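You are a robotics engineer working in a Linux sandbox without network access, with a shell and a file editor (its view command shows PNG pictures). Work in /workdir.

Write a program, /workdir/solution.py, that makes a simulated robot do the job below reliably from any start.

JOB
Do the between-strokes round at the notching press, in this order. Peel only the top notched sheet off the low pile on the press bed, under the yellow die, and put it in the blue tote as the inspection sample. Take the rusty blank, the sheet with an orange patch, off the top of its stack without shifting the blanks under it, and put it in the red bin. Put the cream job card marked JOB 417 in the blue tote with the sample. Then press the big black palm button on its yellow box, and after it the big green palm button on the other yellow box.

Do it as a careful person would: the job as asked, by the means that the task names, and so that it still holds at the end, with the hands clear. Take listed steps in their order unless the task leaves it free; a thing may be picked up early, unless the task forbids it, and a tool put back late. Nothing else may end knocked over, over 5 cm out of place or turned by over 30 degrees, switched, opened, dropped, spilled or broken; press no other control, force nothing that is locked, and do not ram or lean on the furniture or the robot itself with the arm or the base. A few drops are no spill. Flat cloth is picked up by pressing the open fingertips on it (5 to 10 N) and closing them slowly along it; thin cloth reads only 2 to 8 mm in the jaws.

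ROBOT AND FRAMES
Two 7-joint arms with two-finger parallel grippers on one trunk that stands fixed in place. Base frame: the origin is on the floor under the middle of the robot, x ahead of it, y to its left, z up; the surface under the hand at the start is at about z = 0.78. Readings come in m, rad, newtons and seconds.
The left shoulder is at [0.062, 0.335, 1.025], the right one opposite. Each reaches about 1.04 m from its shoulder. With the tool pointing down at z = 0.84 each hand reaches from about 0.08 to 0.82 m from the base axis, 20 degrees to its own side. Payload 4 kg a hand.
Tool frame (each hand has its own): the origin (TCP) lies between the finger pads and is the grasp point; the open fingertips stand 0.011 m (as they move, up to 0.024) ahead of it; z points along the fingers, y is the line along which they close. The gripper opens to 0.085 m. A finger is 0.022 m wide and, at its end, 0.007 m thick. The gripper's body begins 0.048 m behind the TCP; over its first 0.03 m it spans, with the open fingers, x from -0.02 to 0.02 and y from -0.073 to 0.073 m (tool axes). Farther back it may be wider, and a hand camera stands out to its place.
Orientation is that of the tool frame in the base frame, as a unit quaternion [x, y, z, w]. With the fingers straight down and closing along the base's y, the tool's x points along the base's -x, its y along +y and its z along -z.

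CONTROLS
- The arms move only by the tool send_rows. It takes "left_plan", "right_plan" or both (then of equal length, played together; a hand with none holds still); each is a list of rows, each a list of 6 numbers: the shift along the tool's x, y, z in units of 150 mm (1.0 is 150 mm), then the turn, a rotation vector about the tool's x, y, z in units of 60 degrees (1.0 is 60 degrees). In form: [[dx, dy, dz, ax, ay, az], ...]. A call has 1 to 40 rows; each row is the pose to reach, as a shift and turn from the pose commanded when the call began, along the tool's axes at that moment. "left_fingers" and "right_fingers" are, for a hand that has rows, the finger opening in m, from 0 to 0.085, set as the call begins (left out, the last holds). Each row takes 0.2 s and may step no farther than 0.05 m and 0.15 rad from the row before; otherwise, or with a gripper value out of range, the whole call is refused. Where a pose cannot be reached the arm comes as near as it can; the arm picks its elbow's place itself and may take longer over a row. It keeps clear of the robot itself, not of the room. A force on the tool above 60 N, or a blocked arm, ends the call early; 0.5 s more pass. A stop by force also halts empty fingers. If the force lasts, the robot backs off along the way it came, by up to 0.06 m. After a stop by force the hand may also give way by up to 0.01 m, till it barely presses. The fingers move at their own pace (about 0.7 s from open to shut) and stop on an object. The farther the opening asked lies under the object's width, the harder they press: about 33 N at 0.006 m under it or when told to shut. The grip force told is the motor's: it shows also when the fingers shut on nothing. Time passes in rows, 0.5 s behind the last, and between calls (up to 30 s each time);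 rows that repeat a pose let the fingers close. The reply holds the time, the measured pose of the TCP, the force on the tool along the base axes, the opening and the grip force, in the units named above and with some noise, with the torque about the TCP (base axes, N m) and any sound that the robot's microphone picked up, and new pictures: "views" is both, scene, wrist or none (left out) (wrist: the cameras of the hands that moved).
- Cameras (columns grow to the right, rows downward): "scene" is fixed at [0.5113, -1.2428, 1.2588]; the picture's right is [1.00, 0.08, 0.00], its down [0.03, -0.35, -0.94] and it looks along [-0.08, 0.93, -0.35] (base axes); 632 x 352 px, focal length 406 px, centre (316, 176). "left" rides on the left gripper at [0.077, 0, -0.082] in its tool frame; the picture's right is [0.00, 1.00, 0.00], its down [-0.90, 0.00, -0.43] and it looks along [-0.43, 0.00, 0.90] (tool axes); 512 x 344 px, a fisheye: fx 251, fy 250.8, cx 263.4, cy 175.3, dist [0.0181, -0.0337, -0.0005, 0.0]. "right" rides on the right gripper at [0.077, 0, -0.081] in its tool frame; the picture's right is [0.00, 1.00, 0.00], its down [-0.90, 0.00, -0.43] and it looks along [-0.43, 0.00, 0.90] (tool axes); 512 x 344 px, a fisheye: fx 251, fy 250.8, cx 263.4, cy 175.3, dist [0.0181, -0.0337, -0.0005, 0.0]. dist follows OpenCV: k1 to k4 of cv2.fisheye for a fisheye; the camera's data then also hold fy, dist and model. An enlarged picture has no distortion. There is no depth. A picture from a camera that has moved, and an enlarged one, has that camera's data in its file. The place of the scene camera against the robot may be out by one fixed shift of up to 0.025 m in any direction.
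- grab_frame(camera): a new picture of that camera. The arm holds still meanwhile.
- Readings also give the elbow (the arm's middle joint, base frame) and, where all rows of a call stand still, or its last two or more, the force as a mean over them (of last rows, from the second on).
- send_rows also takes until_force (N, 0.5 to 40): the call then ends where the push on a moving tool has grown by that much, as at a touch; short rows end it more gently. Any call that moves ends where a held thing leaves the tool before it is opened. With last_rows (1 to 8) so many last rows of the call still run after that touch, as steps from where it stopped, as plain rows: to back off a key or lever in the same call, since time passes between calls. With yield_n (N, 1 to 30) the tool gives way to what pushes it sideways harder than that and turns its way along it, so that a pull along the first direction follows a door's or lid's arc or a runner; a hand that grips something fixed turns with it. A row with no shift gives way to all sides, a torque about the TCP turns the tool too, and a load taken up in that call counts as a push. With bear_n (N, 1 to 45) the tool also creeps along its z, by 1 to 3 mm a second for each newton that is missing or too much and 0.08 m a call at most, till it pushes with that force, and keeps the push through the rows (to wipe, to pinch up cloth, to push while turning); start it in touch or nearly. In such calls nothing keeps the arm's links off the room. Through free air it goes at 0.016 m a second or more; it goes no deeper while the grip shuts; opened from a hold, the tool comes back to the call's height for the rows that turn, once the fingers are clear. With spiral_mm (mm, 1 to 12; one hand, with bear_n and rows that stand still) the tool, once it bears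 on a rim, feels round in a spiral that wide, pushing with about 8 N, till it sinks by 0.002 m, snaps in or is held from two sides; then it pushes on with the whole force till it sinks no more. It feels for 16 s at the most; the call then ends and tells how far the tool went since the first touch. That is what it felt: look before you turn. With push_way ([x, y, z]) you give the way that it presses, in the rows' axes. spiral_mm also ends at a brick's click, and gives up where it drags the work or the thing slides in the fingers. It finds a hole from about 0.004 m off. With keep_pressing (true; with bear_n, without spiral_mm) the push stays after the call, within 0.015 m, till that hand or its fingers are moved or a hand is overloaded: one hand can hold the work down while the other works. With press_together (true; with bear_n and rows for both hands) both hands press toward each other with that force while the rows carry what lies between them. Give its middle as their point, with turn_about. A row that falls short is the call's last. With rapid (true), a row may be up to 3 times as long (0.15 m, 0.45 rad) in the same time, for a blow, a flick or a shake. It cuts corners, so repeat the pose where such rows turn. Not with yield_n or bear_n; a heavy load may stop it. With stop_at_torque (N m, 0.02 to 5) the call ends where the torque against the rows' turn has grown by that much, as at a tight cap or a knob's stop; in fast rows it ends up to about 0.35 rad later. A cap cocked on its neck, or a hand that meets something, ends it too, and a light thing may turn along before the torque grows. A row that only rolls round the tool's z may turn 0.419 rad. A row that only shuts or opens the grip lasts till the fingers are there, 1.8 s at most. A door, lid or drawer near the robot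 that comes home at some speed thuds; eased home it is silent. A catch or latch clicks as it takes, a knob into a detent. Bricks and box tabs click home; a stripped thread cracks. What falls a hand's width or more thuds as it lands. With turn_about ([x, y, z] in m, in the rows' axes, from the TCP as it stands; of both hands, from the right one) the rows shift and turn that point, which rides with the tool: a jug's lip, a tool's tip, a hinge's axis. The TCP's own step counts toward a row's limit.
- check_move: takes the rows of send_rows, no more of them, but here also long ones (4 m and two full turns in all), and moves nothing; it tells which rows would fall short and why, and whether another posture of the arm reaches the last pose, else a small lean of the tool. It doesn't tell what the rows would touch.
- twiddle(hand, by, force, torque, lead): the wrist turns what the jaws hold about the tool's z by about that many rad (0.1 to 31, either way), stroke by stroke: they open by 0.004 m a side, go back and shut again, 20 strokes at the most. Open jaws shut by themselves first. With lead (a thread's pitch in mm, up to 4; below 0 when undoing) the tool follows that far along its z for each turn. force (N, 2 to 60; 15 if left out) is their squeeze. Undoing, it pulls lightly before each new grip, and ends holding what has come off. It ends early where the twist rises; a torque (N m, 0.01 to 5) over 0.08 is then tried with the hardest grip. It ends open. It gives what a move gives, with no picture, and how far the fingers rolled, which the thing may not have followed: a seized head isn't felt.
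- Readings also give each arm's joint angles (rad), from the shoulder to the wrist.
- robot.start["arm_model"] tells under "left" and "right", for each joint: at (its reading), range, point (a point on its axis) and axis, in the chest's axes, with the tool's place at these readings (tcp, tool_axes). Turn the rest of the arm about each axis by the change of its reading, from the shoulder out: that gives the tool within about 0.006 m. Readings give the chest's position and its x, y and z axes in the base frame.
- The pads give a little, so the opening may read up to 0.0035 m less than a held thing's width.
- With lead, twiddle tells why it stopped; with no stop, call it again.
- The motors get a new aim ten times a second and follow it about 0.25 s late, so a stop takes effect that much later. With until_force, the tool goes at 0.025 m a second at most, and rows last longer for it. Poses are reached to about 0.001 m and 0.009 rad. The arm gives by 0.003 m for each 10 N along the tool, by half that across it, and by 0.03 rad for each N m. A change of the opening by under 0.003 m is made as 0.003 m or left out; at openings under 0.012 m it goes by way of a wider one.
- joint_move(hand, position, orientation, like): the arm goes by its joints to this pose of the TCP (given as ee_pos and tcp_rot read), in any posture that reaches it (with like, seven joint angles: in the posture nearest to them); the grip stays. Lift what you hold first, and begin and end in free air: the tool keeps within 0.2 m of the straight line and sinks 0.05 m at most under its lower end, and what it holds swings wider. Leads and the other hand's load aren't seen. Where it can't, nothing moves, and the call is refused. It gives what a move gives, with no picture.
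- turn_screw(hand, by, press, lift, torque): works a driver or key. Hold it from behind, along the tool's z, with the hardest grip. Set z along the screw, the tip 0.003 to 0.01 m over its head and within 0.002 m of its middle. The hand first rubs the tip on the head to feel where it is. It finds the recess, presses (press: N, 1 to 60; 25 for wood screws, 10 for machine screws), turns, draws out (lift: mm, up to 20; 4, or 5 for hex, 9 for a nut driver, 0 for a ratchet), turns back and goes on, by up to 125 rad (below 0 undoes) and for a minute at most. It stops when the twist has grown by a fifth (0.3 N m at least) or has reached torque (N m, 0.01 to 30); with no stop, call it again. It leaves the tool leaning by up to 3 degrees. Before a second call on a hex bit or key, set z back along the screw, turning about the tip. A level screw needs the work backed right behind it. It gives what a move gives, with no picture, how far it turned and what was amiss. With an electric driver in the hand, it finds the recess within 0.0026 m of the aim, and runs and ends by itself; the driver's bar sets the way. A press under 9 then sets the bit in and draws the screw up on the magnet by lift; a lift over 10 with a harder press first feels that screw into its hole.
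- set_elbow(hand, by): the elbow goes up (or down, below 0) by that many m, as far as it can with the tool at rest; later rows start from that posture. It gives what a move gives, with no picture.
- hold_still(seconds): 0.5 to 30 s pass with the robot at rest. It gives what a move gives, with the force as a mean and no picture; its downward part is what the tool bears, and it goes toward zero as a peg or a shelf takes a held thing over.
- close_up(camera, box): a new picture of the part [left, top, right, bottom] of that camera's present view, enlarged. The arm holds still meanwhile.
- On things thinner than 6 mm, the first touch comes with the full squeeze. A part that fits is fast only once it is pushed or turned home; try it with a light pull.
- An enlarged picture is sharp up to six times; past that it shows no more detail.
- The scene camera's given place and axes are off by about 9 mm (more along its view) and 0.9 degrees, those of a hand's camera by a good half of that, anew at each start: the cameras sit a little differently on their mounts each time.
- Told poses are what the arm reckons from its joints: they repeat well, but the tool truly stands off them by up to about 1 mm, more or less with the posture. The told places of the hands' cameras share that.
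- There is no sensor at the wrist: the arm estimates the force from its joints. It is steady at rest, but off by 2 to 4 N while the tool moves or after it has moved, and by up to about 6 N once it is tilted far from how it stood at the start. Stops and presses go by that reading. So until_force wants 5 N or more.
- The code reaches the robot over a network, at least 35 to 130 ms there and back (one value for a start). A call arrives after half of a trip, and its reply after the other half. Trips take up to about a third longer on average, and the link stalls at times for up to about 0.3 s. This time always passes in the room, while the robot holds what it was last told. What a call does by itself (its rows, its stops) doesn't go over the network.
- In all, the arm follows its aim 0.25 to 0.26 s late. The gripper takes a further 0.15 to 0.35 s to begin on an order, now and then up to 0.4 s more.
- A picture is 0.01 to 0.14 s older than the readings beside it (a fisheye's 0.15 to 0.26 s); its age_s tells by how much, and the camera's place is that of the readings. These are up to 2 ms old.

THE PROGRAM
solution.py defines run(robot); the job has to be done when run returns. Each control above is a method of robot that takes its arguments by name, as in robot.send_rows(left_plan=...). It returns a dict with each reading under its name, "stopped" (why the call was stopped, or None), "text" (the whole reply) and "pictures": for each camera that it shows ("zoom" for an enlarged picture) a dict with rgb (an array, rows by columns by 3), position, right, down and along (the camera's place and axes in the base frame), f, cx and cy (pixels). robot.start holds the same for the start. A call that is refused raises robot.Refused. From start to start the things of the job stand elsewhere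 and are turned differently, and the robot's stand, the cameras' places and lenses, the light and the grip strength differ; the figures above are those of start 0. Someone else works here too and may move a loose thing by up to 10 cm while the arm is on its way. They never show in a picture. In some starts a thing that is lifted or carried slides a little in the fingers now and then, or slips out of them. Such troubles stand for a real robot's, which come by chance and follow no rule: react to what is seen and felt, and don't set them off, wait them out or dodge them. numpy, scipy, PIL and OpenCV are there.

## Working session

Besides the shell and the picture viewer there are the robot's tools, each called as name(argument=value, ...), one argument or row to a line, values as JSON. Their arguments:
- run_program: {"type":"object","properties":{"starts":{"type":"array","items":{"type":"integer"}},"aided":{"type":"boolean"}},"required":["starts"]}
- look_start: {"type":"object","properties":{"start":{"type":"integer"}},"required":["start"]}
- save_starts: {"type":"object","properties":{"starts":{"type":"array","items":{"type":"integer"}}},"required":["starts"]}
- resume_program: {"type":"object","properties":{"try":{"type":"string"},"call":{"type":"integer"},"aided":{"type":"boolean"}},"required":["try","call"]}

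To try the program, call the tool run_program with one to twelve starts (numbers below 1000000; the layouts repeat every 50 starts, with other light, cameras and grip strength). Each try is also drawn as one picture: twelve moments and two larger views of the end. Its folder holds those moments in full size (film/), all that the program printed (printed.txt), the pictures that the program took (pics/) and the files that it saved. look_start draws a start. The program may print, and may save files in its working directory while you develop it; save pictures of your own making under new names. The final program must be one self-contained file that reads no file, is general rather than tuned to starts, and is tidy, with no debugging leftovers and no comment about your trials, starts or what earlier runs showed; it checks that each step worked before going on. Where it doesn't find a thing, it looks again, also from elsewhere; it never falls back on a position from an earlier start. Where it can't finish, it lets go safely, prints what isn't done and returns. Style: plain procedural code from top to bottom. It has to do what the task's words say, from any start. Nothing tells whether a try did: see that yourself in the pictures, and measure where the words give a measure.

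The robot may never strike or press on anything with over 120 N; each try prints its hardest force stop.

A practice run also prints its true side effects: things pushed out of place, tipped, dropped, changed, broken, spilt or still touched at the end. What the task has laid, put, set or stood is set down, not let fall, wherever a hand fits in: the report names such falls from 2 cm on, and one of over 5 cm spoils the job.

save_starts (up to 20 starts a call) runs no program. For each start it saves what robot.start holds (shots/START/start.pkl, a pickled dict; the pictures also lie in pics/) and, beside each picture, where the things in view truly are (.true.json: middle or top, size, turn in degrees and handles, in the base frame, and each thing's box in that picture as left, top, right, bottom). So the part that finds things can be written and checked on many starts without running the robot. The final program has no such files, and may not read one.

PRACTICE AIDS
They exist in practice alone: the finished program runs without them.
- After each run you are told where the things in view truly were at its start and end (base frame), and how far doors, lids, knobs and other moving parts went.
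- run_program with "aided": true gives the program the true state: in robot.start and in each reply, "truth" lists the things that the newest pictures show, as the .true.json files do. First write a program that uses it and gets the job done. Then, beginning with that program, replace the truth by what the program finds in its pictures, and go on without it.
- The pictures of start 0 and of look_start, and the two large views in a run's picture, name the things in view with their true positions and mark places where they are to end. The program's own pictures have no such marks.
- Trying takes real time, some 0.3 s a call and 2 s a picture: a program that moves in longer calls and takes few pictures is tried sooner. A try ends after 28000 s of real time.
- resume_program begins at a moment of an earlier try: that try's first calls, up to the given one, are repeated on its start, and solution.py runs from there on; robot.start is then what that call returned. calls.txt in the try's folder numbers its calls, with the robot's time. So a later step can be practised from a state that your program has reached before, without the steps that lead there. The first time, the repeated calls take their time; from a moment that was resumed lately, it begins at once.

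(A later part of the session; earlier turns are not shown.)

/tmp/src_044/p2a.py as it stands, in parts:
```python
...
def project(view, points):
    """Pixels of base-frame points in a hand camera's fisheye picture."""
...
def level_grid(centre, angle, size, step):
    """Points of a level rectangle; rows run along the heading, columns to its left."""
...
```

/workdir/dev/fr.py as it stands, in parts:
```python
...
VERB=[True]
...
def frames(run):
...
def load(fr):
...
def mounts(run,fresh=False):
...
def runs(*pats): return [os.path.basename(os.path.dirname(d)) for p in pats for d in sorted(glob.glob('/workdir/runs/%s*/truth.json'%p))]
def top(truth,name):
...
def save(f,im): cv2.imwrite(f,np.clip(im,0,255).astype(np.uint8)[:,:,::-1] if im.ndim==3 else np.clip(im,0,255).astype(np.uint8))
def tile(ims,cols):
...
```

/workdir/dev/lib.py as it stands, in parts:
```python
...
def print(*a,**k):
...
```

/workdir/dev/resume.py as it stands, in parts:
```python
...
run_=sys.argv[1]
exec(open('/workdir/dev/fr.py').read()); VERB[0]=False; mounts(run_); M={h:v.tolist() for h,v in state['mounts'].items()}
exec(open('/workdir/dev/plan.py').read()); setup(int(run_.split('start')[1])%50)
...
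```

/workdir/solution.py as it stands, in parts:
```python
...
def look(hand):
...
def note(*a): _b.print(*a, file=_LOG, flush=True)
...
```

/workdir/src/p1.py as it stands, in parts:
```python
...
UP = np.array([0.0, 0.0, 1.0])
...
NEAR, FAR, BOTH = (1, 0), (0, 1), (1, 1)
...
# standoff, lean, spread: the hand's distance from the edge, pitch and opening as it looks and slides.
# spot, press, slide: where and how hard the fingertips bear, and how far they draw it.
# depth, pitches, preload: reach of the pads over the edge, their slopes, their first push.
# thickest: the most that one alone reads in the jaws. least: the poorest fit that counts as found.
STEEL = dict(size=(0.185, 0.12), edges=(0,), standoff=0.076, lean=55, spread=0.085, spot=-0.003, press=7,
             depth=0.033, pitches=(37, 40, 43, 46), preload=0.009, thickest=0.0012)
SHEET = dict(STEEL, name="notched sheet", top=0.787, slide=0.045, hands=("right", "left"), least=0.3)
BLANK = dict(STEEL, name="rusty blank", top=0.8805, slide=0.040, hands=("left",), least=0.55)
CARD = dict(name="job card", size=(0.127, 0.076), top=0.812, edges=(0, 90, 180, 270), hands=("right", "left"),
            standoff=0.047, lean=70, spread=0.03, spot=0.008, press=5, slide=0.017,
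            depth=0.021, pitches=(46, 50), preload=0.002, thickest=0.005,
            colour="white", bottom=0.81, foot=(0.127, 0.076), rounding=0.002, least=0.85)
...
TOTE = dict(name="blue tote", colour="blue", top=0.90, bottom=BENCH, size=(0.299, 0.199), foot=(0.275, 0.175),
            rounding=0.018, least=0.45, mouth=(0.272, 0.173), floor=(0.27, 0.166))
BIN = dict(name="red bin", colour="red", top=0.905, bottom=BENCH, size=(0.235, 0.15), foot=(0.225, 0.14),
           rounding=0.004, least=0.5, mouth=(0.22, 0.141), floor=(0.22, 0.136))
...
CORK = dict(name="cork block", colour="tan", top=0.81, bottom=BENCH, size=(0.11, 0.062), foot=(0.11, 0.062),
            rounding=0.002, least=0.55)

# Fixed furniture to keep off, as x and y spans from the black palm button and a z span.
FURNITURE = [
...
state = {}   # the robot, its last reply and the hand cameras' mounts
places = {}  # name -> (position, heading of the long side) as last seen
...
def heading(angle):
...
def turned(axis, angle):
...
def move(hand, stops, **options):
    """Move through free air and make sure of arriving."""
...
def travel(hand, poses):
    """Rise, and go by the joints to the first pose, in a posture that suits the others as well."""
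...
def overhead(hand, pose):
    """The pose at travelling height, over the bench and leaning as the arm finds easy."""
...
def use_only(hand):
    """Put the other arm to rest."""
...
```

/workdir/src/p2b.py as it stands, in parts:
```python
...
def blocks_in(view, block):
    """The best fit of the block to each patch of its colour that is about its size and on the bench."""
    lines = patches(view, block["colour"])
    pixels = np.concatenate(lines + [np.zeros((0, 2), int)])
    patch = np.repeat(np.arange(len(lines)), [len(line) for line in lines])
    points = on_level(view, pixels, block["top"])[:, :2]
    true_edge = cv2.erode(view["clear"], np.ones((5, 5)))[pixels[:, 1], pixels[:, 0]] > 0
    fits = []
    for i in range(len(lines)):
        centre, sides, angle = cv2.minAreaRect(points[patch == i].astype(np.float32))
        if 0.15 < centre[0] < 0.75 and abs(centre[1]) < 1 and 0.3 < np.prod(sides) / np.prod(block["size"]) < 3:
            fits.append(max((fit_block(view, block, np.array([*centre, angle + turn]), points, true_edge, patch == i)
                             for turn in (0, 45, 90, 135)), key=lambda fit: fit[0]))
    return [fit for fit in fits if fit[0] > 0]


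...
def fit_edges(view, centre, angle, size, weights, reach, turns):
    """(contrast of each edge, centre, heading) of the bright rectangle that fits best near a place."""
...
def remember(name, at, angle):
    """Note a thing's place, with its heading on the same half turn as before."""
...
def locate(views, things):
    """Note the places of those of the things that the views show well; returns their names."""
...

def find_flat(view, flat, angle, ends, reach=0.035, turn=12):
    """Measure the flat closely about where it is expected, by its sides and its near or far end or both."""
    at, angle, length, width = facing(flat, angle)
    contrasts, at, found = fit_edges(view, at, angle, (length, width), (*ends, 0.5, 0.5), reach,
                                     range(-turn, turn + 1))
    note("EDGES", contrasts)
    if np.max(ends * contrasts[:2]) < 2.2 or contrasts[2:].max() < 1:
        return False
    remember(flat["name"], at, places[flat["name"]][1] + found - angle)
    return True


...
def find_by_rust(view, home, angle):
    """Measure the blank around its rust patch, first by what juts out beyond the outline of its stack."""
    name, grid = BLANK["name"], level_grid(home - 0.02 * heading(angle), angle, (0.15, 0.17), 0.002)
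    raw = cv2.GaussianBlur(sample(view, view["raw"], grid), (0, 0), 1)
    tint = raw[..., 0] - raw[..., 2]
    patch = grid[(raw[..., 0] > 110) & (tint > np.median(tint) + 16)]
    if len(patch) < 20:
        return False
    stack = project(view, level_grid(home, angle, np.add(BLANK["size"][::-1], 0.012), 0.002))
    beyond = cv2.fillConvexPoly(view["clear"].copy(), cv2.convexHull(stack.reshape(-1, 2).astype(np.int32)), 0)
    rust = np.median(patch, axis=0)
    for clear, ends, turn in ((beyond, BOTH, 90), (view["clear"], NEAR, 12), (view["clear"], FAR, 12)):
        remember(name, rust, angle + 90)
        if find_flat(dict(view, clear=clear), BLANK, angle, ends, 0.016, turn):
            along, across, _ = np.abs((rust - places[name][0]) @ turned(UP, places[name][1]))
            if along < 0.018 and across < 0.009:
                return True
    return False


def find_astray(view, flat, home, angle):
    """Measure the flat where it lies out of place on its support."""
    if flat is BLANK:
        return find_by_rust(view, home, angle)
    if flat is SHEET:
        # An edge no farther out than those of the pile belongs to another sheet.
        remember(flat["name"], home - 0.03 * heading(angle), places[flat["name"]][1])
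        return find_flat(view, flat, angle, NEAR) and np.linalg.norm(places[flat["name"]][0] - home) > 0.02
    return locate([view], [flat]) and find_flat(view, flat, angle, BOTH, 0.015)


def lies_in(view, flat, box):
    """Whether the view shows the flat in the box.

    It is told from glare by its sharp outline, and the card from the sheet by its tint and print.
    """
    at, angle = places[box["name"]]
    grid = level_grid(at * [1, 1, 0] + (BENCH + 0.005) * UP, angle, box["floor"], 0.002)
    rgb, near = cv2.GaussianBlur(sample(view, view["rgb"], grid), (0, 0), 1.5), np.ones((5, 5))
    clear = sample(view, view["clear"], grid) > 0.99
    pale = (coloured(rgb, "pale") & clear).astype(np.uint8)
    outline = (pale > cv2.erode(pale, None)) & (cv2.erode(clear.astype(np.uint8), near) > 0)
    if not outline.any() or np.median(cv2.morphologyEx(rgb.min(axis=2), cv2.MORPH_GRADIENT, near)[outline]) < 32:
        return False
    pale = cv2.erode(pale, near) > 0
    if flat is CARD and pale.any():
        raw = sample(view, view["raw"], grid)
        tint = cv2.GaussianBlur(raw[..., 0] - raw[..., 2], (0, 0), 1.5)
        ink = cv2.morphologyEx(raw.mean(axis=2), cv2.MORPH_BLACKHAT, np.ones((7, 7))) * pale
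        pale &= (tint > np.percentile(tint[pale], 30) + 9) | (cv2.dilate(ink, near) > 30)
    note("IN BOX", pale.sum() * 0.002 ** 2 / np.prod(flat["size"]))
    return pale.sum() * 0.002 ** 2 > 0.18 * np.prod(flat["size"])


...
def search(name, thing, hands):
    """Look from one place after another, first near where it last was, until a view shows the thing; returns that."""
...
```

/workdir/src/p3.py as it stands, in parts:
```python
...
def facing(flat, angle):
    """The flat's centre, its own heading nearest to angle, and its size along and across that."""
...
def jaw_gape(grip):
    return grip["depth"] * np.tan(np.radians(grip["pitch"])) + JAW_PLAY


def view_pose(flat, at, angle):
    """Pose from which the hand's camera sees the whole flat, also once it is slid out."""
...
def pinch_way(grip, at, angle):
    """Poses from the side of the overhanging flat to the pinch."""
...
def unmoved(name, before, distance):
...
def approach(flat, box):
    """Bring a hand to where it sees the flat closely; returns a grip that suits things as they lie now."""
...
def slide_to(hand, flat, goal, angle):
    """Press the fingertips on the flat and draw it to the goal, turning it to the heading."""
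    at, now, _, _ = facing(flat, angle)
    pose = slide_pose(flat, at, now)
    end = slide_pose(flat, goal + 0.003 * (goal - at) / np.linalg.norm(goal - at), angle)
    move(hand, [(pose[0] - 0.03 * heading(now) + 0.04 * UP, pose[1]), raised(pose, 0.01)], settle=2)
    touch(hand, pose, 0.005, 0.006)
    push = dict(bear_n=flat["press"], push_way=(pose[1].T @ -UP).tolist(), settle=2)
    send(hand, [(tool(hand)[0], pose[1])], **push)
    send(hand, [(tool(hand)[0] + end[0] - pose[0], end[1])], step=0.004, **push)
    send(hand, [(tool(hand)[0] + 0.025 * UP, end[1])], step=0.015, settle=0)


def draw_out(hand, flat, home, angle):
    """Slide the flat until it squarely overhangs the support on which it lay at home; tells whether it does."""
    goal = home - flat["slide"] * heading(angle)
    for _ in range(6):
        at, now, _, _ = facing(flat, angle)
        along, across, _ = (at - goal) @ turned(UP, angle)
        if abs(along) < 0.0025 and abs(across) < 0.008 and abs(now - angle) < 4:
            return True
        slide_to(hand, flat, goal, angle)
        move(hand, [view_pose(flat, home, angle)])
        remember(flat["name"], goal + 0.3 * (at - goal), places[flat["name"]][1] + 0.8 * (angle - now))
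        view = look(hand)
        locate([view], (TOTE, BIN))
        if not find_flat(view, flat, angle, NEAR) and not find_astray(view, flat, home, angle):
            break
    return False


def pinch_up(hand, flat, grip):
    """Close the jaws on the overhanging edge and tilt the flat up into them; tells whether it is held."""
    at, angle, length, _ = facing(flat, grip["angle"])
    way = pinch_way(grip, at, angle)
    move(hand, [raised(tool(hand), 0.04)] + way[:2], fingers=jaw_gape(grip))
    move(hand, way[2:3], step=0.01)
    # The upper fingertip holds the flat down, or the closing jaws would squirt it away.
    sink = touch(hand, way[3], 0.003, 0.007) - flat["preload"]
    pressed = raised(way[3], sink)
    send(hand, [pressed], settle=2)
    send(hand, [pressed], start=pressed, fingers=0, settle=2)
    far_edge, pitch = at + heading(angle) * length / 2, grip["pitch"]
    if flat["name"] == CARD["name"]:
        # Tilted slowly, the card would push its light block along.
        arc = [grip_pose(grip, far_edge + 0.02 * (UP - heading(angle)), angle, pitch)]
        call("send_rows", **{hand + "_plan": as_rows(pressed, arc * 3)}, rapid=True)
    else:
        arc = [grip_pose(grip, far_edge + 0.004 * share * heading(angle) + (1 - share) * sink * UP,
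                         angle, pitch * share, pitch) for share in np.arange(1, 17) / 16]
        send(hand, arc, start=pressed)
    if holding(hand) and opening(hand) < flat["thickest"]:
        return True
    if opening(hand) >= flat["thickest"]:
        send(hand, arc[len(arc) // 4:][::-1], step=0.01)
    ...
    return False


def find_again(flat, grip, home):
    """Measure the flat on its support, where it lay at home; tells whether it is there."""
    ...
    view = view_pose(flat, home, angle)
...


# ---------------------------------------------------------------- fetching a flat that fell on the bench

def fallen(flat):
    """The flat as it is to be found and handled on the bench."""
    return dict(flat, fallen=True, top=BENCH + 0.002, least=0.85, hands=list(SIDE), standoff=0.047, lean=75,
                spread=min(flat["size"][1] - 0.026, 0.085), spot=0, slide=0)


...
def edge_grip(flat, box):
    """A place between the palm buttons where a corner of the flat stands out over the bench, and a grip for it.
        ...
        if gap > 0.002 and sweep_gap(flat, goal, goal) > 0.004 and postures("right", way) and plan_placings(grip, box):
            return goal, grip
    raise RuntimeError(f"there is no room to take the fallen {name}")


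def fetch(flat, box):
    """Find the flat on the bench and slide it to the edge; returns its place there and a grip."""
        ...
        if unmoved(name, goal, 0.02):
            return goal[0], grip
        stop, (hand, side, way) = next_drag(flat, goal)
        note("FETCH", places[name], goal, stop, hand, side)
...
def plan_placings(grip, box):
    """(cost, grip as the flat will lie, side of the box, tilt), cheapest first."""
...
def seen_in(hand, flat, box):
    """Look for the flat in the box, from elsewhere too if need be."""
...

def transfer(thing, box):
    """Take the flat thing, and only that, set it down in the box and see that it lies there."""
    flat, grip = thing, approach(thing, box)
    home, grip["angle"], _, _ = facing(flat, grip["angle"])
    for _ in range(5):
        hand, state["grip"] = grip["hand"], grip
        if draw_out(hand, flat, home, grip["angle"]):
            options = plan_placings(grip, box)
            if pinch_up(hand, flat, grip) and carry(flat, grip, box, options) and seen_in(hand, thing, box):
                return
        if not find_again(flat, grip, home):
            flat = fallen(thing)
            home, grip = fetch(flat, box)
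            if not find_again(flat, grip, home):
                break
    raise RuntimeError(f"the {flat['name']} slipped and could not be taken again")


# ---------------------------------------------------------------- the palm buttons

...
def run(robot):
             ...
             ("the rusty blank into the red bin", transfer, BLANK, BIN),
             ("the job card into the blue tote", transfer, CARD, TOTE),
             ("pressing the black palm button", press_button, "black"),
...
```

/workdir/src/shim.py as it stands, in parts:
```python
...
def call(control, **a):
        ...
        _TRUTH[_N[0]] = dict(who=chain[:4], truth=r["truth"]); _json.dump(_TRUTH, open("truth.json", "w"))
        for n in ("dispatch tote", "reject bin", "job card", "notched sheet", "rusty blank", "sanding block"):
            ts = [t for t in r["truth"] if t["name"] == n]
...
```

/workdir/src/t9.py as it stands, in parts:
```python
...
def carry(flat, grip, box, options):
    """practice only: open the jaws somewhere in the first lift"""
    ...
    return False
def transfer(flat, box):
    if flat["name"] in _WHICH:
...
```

```bash
cd /workdir; python - <<'E'
p=open('src/p2b.py').read()
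p=p.replace('''        if 0.15 < centre[0] < 0.75 and abs(centre[1]) < 1 and 0.3 < np.prod(sides) / np.prod(block["size"]) < 3:
''','''        share = np.prod(sides) / np.prod(block["size"])
        if 0.15 < centre[0] < 0.75 and abs(centre[1]) < 1 and (0.05 if block is CORK else 0.3) < share < 3:
''')
p=p.replace('''def find_flat(view''','''def masked(view, at, angle, size):
    """The view without what a level rectangle covers."""
    outline = project(view, level_grid(at, angle, size, 0.002)).reshape(-1, 2).astype(np.int32)
    return dict(view, clear=cv2.fillConvexPoly(view["clear"].copy(), cv2.convexHull(outline), 0))


def find_flat(view''')
open('src/p2b.py','w').write(p)
E
cat > /tmp/c2.py <<'E'
exec(open('/workdir/dev/fr.py').read())
exec(open('/workdir/src/p3.py').read())
VERB[0]=False
for r in runs('054_start22[56]','055_start23[2-5]','056','057'):
    mounts(r)
    F=frames(r); n=0
    for fr in F:
        if not ('draw_out' in fr['who'] or 'find_again' in fr['who']): continue
        t=top(fr['truth'],'job card'); c=top(fr['truth'],'sanding block')
        if not t or not c or t['centre'][2]<0.8: continue
        v=load(fr)
        if np.linalg.norm(v['at'][:2]-t['centre'][:2])>0.15: continue
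        n+=1
        if n>2 and 'find_again' not in fr['who']: continue
        home=np.array([*c['centre'][:2],0.812])+[0.01,-0.01,0]
        con,at,an=fit_edges(v,home,0,CARD['size'],(1,1,1,1),0.07,range(-90,90,3))
        fits=blocks_in(masked(v,at,an,np.add(CARD['size'],0.006)),CORK)
        fits=sorted(fits,key=lambda f:-f[0])
        print(r,fr['who'][1][:6],con.round(1),(1000*(at-t['centre']))[:2].round(0),'| rel',(1000*np.subtract(c['centre'],t['centre']))[:2].round(0),[(round(float(q),2),(1000*(a-c['centre']))[:2].round(0).tolist(),round((g-c['yaw']+90)%180-90)) for q,a,g in fits[:3]],flush=True)
E
python /tmp/c2.py
```

```text
054_start225 draw_o [6.6 6.6 3.5 7. ] [1. 1.] | rel [-18.   0.] [(0.38, [73.0, 137.0], -59), (0.21, [246.0, -216.0], -49), (0.19, [20.0, -12.0], -82)]
054_start226 draw_o [6.2 5.9 3.  6.8] [1. 1.] | rel [-18.   0.] [(0.38, [185.0, -4.0], 83), (0.37, [2.0, 2.0], 0), (0.19, [277.0, -347.0], 15)]
055_start232 draw_o [7.7 3.  7.6 7. ] [ 1. -0.] | rel [  0. -17.] [(0.32, [233.0, -83.0], -3)]
055_start233 draw_o [6.3 6.5 6.8 3.8] [ 0. -2.] | rel [19.  0.] [(0.51, [-1.0, -2.0], 0)]
055_start234 draw_o [6.4 3.7 6.4 6.7] [-2.  0.] | rel [  1. -18.] [(0.37, [-3.0, -0.0], 1), (0.34, [232.0, -80.0], 89), (0.26, [231.0, 304.0], 10)]
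055_start235 draw_o [3.5 6.3 6.5 6. ] [ 1. -0.] | rel [ 1. 20.] [(0.36, [-0.0, -1.0], -1), (0.2, [247.0, -172.0], 79)]
055_start235 draw_o [3.5 6.5 6.3 6. ] [ 1. -1.] | rel [ 0. 15.] [(0.21, [234.0, -183.0], 2)]
056_start244 draw_o [7.4 6.6 6.9 4.2] [ 1. -0.] | rel [19.  0.] [(0.51, [0.0, -0.0], 0), (0.01, [-31.0, 147.0], 73)]
056_start245 draw_o [6.4 3.8 6.9 6.4] [-1. -1.] | rel [  0. -20.] [(0.37, [-1.0, -2.0], 0), (0.33, [236.0, -72.0], -86)]
056_start245 draw_o [5.9 4.2 6.1 7. ] [-0. -1.] | rel [  1. -14.] [(0.35, [236.0, -72.0], -88), (0.16, [-5.0, 276.0], 39), (0.14, [-13.0, 276.0], -6)]
056_start246 draw_o [6.  6.6 3.5 6.7] [-1.  1.] | rel [-19.   0.] [(0.47, [-1.0, 1.0], 0), (0.25, [237.0, 302.0], -60), (0.2, [255.0, 4.0], 1)]
056_start247 draw_o [5.7 5.9 3.1 6.3] [ 0. -0.] | rel [-18.   0.] [(0.38, [1.0, -0.0], 1), (0.16, [238.0, 197.0], 53)]
057_start245 draw_o [6.8 3.5 6.3 7. ] [-0. -1.] | rel [  0. -20.] [(0.4, [-1.0, -1.0], 0), (0.35, [232.0, -70.0], 89), (0.14, [-6.0, 274.0], 44)]
057_start245 draw_o [6.9 3.9 7.  6.4] [-1. -1.] | rel [  2. -14.] [(0.35, [232.0, -71.0], 89), (0.27, [315.0, -23.0], 51), (0.27, [-6.0, 277.0], 38)]
057_start245 find_a [6.  7.  6.6 3.6] [-1. -1.] | rel [26.  3.] [(0.4, [-1.0, -1.0], 1), (0.36, [229.0, -101.0], -82), (0.23, [-10.0, 243.0], 35)]
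057_start247 draw_o [5.9 5.9 3.  6.3] [-0. -0.] | rel [-19.   0.] [(0.5, [1.0, -0.0], 0), (0.19, [207.0, 194.0], -37)]
057_start248 draw_o [3.  7.4 6.3 6.5] [1. 1.] | rel [ 0. 19.] [(0.4, [250.0, -118.0], 80)]
057_start248 find_a [6.4 6.8 6.7 5.5] [1. 2.] | rel [ 1. 11.] [(0.45, [247.0, -116.0], 79)]
057_start249 draw_o [6.  6.8 3.6 7. ] [1. 0.] | rel [-19.  -1.] [(0.45, [1.0, 1.0], 0), (0.04, [265.0, -3.0], -65), (0.03, [286.0, 60.0], -70)]
057_start250 draw_o [3.5 6.8 6.3 6. ] [-2. -1.] | rel [ 0. 20.] [(0.37, [-2.0, -2.0], 0), (0.26, [250.0, -88.0], -89)]
057_start250 draw_o [4.4 6.4 6.5 6. ] [-2. -0.] | rel [ 0. 15.] [(0.16, [245.0, -88.0], 78)]
057_start250 find_a [4.6 3.9 4.4 6.5] [-1. -1.] | rel [-26.  34.] [(0.74, [-2.0, -2.0], 1), (0.16, [244.0, -79.0], 78)]
057_start251 draw_o [2.8 6.  5.4 6.1] [-1.  1.] | rel [ 0. 19.] [(0.37, [-1.0, 1.0], 0), (0.33, [190.0, 125.0], 14), (0.24, [212.0, -273.0], -30)]
057_start251 find_a [6.6 3.3 6.2 4.1] [-1.  1.] | rel [-10.  27.] [(0.49, [-1.0, 1.0], 1), (0.33, [188.0, 136.0], 15), (0.27, [208.0, -257.0], -41)]
```

```bash
cd /workdir; cat > /tmp/v.py <<'E'
exec(open('/workdir/dev/fr.py').read())
ims=[]
for r,sel in (('057_start247',slice(-3,None)),('057_start249',slice(-14,-11))):
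    mounts(r); F=frames(r)
    for fr in F[sel]:
        v=load(fr); print(r,fr['file'][-13:],fr['who'],v['at'])
        ims.append(v['rgb']*(0.6+0.4*v['clear'][...,None]))
save('/tmp/v.png',tile(ims,3))
E
python /tmp/v.py
```

```text
057_start247 /178_left.png ['look', 'look_from', 'search', 'fetch'] [ 0.33  -0.164  1.267]
057_start247 194_right.png ['look', 'look_from', 'search', 'fetch'] [ 0.568 -0.122  1.283]
057_start247 199_right.png ['look', 'find_again', 'transfer', 'transfer'] [ 0.617 -0.173  1.003]
057_start249 184_right.png ['look', 'find_again', 'transfer', 'transfer'] [0.342 0.031 1.022]
057_start249 /190_left.png ['look', 'look_from', 'search', 'fetch'] [0.324 0.029 1.263]
057_start249 /193_left.png ['look', 'look_from', 'search', 'fetch'] [0.498 0.215 1.269]
```

View /tmp/v.png

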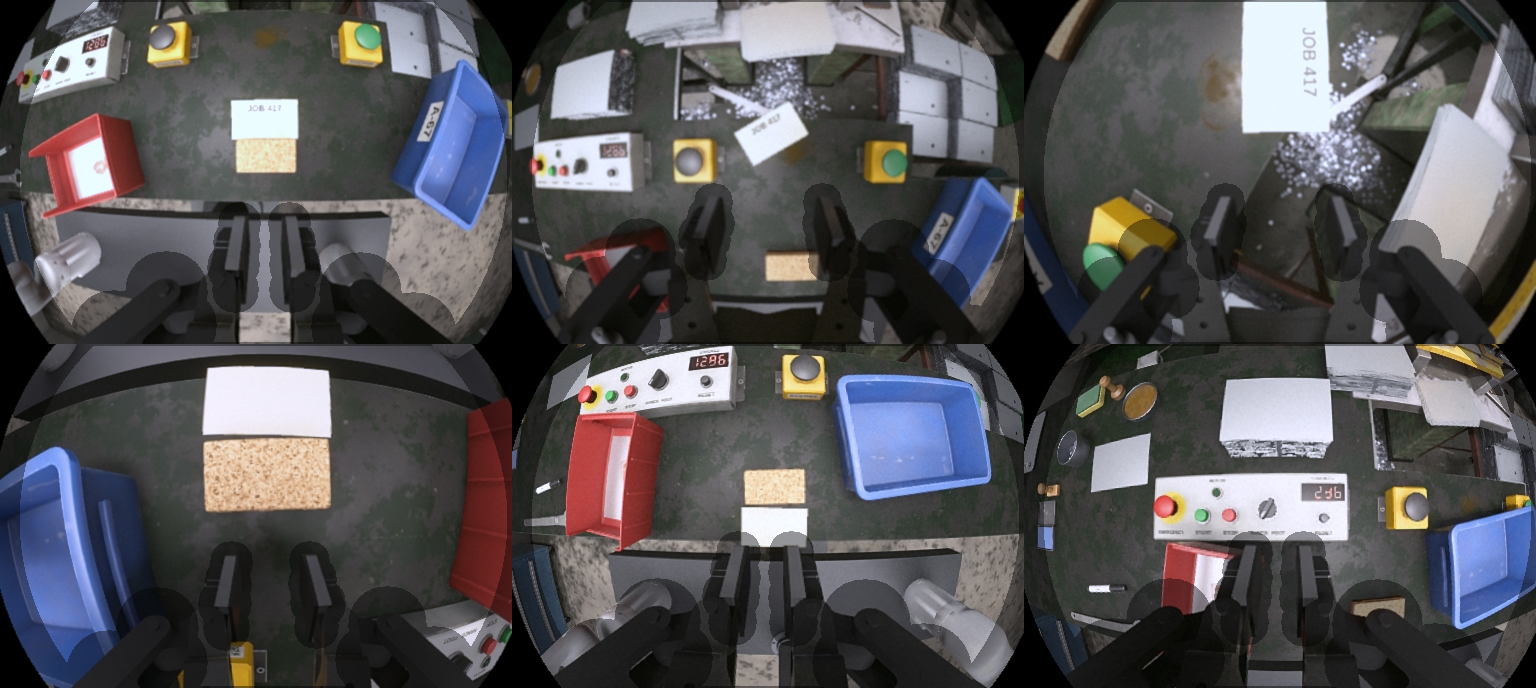

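```bash
cd /workdir; python - <<'E'
p=open('src/p1.py').read()
p=p.replace("# spot, press, slide: where and how hard the fingertips bear, and how far they draw it.\n","# spot, press, slide, lag: where and how hard the fingertips bear, how far they draw it, and how far it lags.\n")
p=p.replace('''             depth=0.033, pitches''','''             lag=0.003, depth=0.033, pitches''').replace("press=5, slide=0.017,","press=5, slide=0.017, lag=0,")
p=p.replace("rounding=0.002, least=0.55)\n\n# Fixed","rounding=0.002, least=0.55)\n\n# Fixed")
open('src/p1.py','w').write(p)

p=open('src/p2b.py').read()
p=p.replace('''    stack = project(view, level_grid(home, angle, np.add(BLANK["size"][::-1], 0.012), 0.002))
    beyond = cv2.fillConvexPoly(view["clear"].copy(), cv2.convexHull(stack.reshape(-1, 2).astype(np.int32)), 0)
    rust = np.median(patch, axis=0)
    for clear, ends, turn in ((beyond, BOTH, 90), (view["clear"], NEAR, 12), (view["clear"], FAR, 12)):
        remember(name, rust, angle + 90)
        if find_flat(dict(view, clear=clear), BLANK, angle, ends, 0.016, turn):
''','''    rust, beyond = np.median(patch, axis=0), masked(view, home, angle, np.add(BLANK["size"][::-1], 0.012))
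    for part, ends, turn in ((beyond, BOTH, 90), (view, NEAR, 12), (view, FAR, 12)):
        remember(name, rust, angle + 90)
        if find_flat(part, BLANK, angle, ends, 0.016, turn):
''')
a=p.index("def find_astray"); b=p.index("def lies_in")
p=p[:a]+'''def find_astray(view, flat, grip):
    """Measure the flat where it lies out of place on its support."""
    name, home, angle = flat["name"], grip["home"], grip["angle"]
    if flat is BLANK:
        return find_by_rust(view, home, angle)
    if flat is SHEET:
        # An edge no farther out than those of the pile belongs to another sheet.
        remember(name, home - 0.03 * heading(angle), places[name][1])
        return find_flat(view, flat, angle, NEAR) and np.linalg.norm(places[name][0] - home) > 0.02
    contrasts, *place = fit_edges(view, home, 0, flat["size"], (1, 1, 1, 1), 0.07, range(-90, 90, 3))
    remember(name, *place)
    return np.sort(contrasts)[1] > 2.5 and find_flat(view, flat, angle, BOTH, 0.015)


def follow_cork(view, grip):
    """Take the card's home from its light block, which may have shifted, if enough of that shows beside the card."""
    at, angle = places[CARD["name"]]
    for quality, centre, side in blocks_in(masked(view, at, angle, np.add(CARD["size"], 0.006)), CORK):
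        if quality > 0.3 and np.linalg.norm(centre - at) < 0.06:
            note("CORK", quality, centre - grip["home"], (side - grip["angle"] + 45) % 90 - 45)
            grip["home"] = np.r_[centre[:2], CARD["top"]]
            grip["angle"] += (side - grip["angle"] + 45) % 90 - 45


'''+p[b:]
open('src/p2b.py','w').write(p)

p=open('src/p3.py').read()
p=p.replace("goal + 0.003 * (goal - at)","goal + flat[\"lag\"] * (goal - at)")
a=p.index("def draw_out"); b=p.index("def pinch_up")
p=p[:a]+'''def draw_out(flat, grip):
    """Slide the flat until it squarely overhangs the support on which it lay at home; tells whether it does."""
    hand, name = grip["hand"], flat["name"]
    for _ in range(6):
        angle = grip["angle"]
        goal = grip["home"] - flat["slide"] * heading(angle)
        at, now, _, _ = facing(flat, angle)
        along, across, _ = np.abs((at - goal) @ turned(UP, angle))
        if along < 0.0025 and across < flat["leeway"] and abs(now - angle) < 4:
            return True
        slide_to(hand, flat, goal, angle)
        move(hand, [view_pose(flat, grip["home"], angle)])
        remember(name, goal + 0.3 * (at - goal), places[name][1] + 0.8 * (angle - now))
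        view = look(hand)
        locate([view], (TOTE, BIN))
        if not find_flat(view, flat, angle, NEAR) and not find_astray(view, flat, grip):
            break
        if flat is CARD:
            follow_cork(view, grip)
    return False


'''+p[b:]
a=p.index("def find_again"); b=p.index("# ---------------------------------------------------------------- fetching")
p=p[:a]+'''def find_again(flat, grip):
    """Measure the flat on its support; tells whether it is there and faces the way that the grip needs."""
    hand, home, angle = grip["hand"], grip["home"], grip["angle"]
    pose = view_pose(flat, home, angle)
    use_only(hand)
    travel(hand, [overhead(hand, pose), pose] + pinch_way(grip, home - flat["slide"] * heading(angle), angle))
    move(hand, [pose], fingers=flat["spread"])
    view = look(hand)
    found = find_astray(view, flat, grip)
    if found and flat is CARD:
        follow_cork(view, grip)
    return found and facing(flat, angle)[2] == grip["length"]


'''+p[b:]
p=p.replace("spot=0, slide=0)","spot=0, slide=0, leeway=0.003)")
p=p.replace('''            return goal, grip
    raise RuntimeError(f"there is no room''','''            return goal, dict(grip, home=goal[0])
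    raise RuntimeError(f"there is no room''')
a=p.index("def fetch"); b=p.index("    for _ in range(6):\n        if unmoved(name, goal")
p=p[:a]+'''def fetch(hand, flat, box):
    """Find the flat on the bench and slide it to the edge; returns a grip for it there."""
    name, view = flat["name"], look(hand)
    if not locate([view], [flat]):
        view = search(name, flat, flat["hands"])
    locate([view], (CORK, TOTE, BIN))
    goal, grip = edge_grip(flat, box)
'''+p[b:]
p=p.replace("            return goal[0], grip\n","            return grip\n")
a=p.index("def transfer"); b=p.index("# ---------------------------------------------------------------- the palm")
p=p[:a]+'''def transfer(thing, box):
    """Take the flat thing, and only that, set it down in the box and see that it lies there."""
    flat, grip = thing, approach(thing, box)
    grip["home"], grip["angle"], _, _ = facing(flat, grip["angle"])
    for _ in range(5):
        state["grip"] = grip
        if draw_out(flat, grip):
            options = plan_placings(grip, box)
            if pinch_up(flat, grip) and carry(flat, grip, box, options) and seen_in(grip["hand"], thing, box):
                return
        if not find_again(flat, grip):
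            flat = fallen(thing)
            grip = fetch(grip["hand"], flat, box)
            if not find_again(flat, grip):
                break
    raise RuntimeError(f"the {flat['name']} slipped and could not be taken again")


'''+p[b:]
p=p.replace('''def pinch_up(hand, flat, grip):
    """Close the jaws on the overhanging edge and tilt the flat up into them; tells whether it is held."""
    at, angle, length, _ = facing(flat, grip["angle"])
''','''def pinch_up(flat, grip):
    """Close the jaws on the overhanging edge and tilt the flat up into them; tells whether it is held."""
    hand, (at, angle, length, _) = grip["hand"], facing(flat, grip["angle"])
''')
open('src/p3.py','w').write(p)
p=open('src/p1.py').read()
p=p.replace("# depth, pitches, preload","# leeway: how far it may then lie to one side.\n# depth, pitches, preload")
p=p.replace("lag=0.003, depth","lag=0.003, leeway=0.008, depth").replace("lag=0,","lag=0, leeway=0.008,")
open('src/p1.py','w').write(p)
E
sed -n 22,40p src/p1.py; (cat src/t7.py; echo '_WHICH=["job card"]') > src/t9.py; dev/mk.sh dev t9.py; python -m pyflakes solution.py 2>/dev/null | head
```

```text
JAW_PLAY = 0.008

# The flat things. top: the height where it lies. edges: the headings to come from.
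# standoff, lean, spread: the hand's distance from the edge, pitch and opening as it looks and slides.
# spot, press, slide, lag: where and how hard the fingertips bear, how far they draw it, and how far it lags.
# leeway: how far it may then lie to one side.
# depth, pitches, preload: reach of the pads over the edge, their slopes, their first push.
# thickest: the most that one alone reads in the jaws. least: the poorest fit that counts as found.
STEEL = dict(size=(0.185, 0.12), edges=(0,), standoff=0.076, lean=55, spread=0.085, spot=-0.003, press=7,
             lag=0.003, leeway=0.008, depth=0.033, pitches=(37, 40, 43, 46), preload=0.009, thickest=0.0012)
SHEET = dict(STEEL, name="notched sheet", top=0.787, slide=0.045, hands=("right", "left"), least=0.3)
BLANK = dict(STEEL, name="rusty blank", top=0.8805, slide=0.040, hands=("left",), least=0.55)
CARD = dict(name="job card", size=(0.127, 0.076), top=0.812, edges=(0, 90, 180, 270), hands=("right", "left"),
            standoff=0.047, lean=70, spread=0.03, spot=0.008, press=5, slide=0.017, lag=0, leeway=0.008,
            depth=0.021, pitches=(46, 50), preload=0.002, thickest=0.005,
            colour="white", bottom=0.81, foot=(0.127, 0.076), rounding=0.002, least=0.85)

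# The boxes: outer size at the top and at the foot, corner radius, and inner mouth and floor.
TOTE = dict(name="blue tote", colour="blue", top=0.90, bottom=BENCH, size=(0.299, 0.199), foot=(0.275, 0.175),
```

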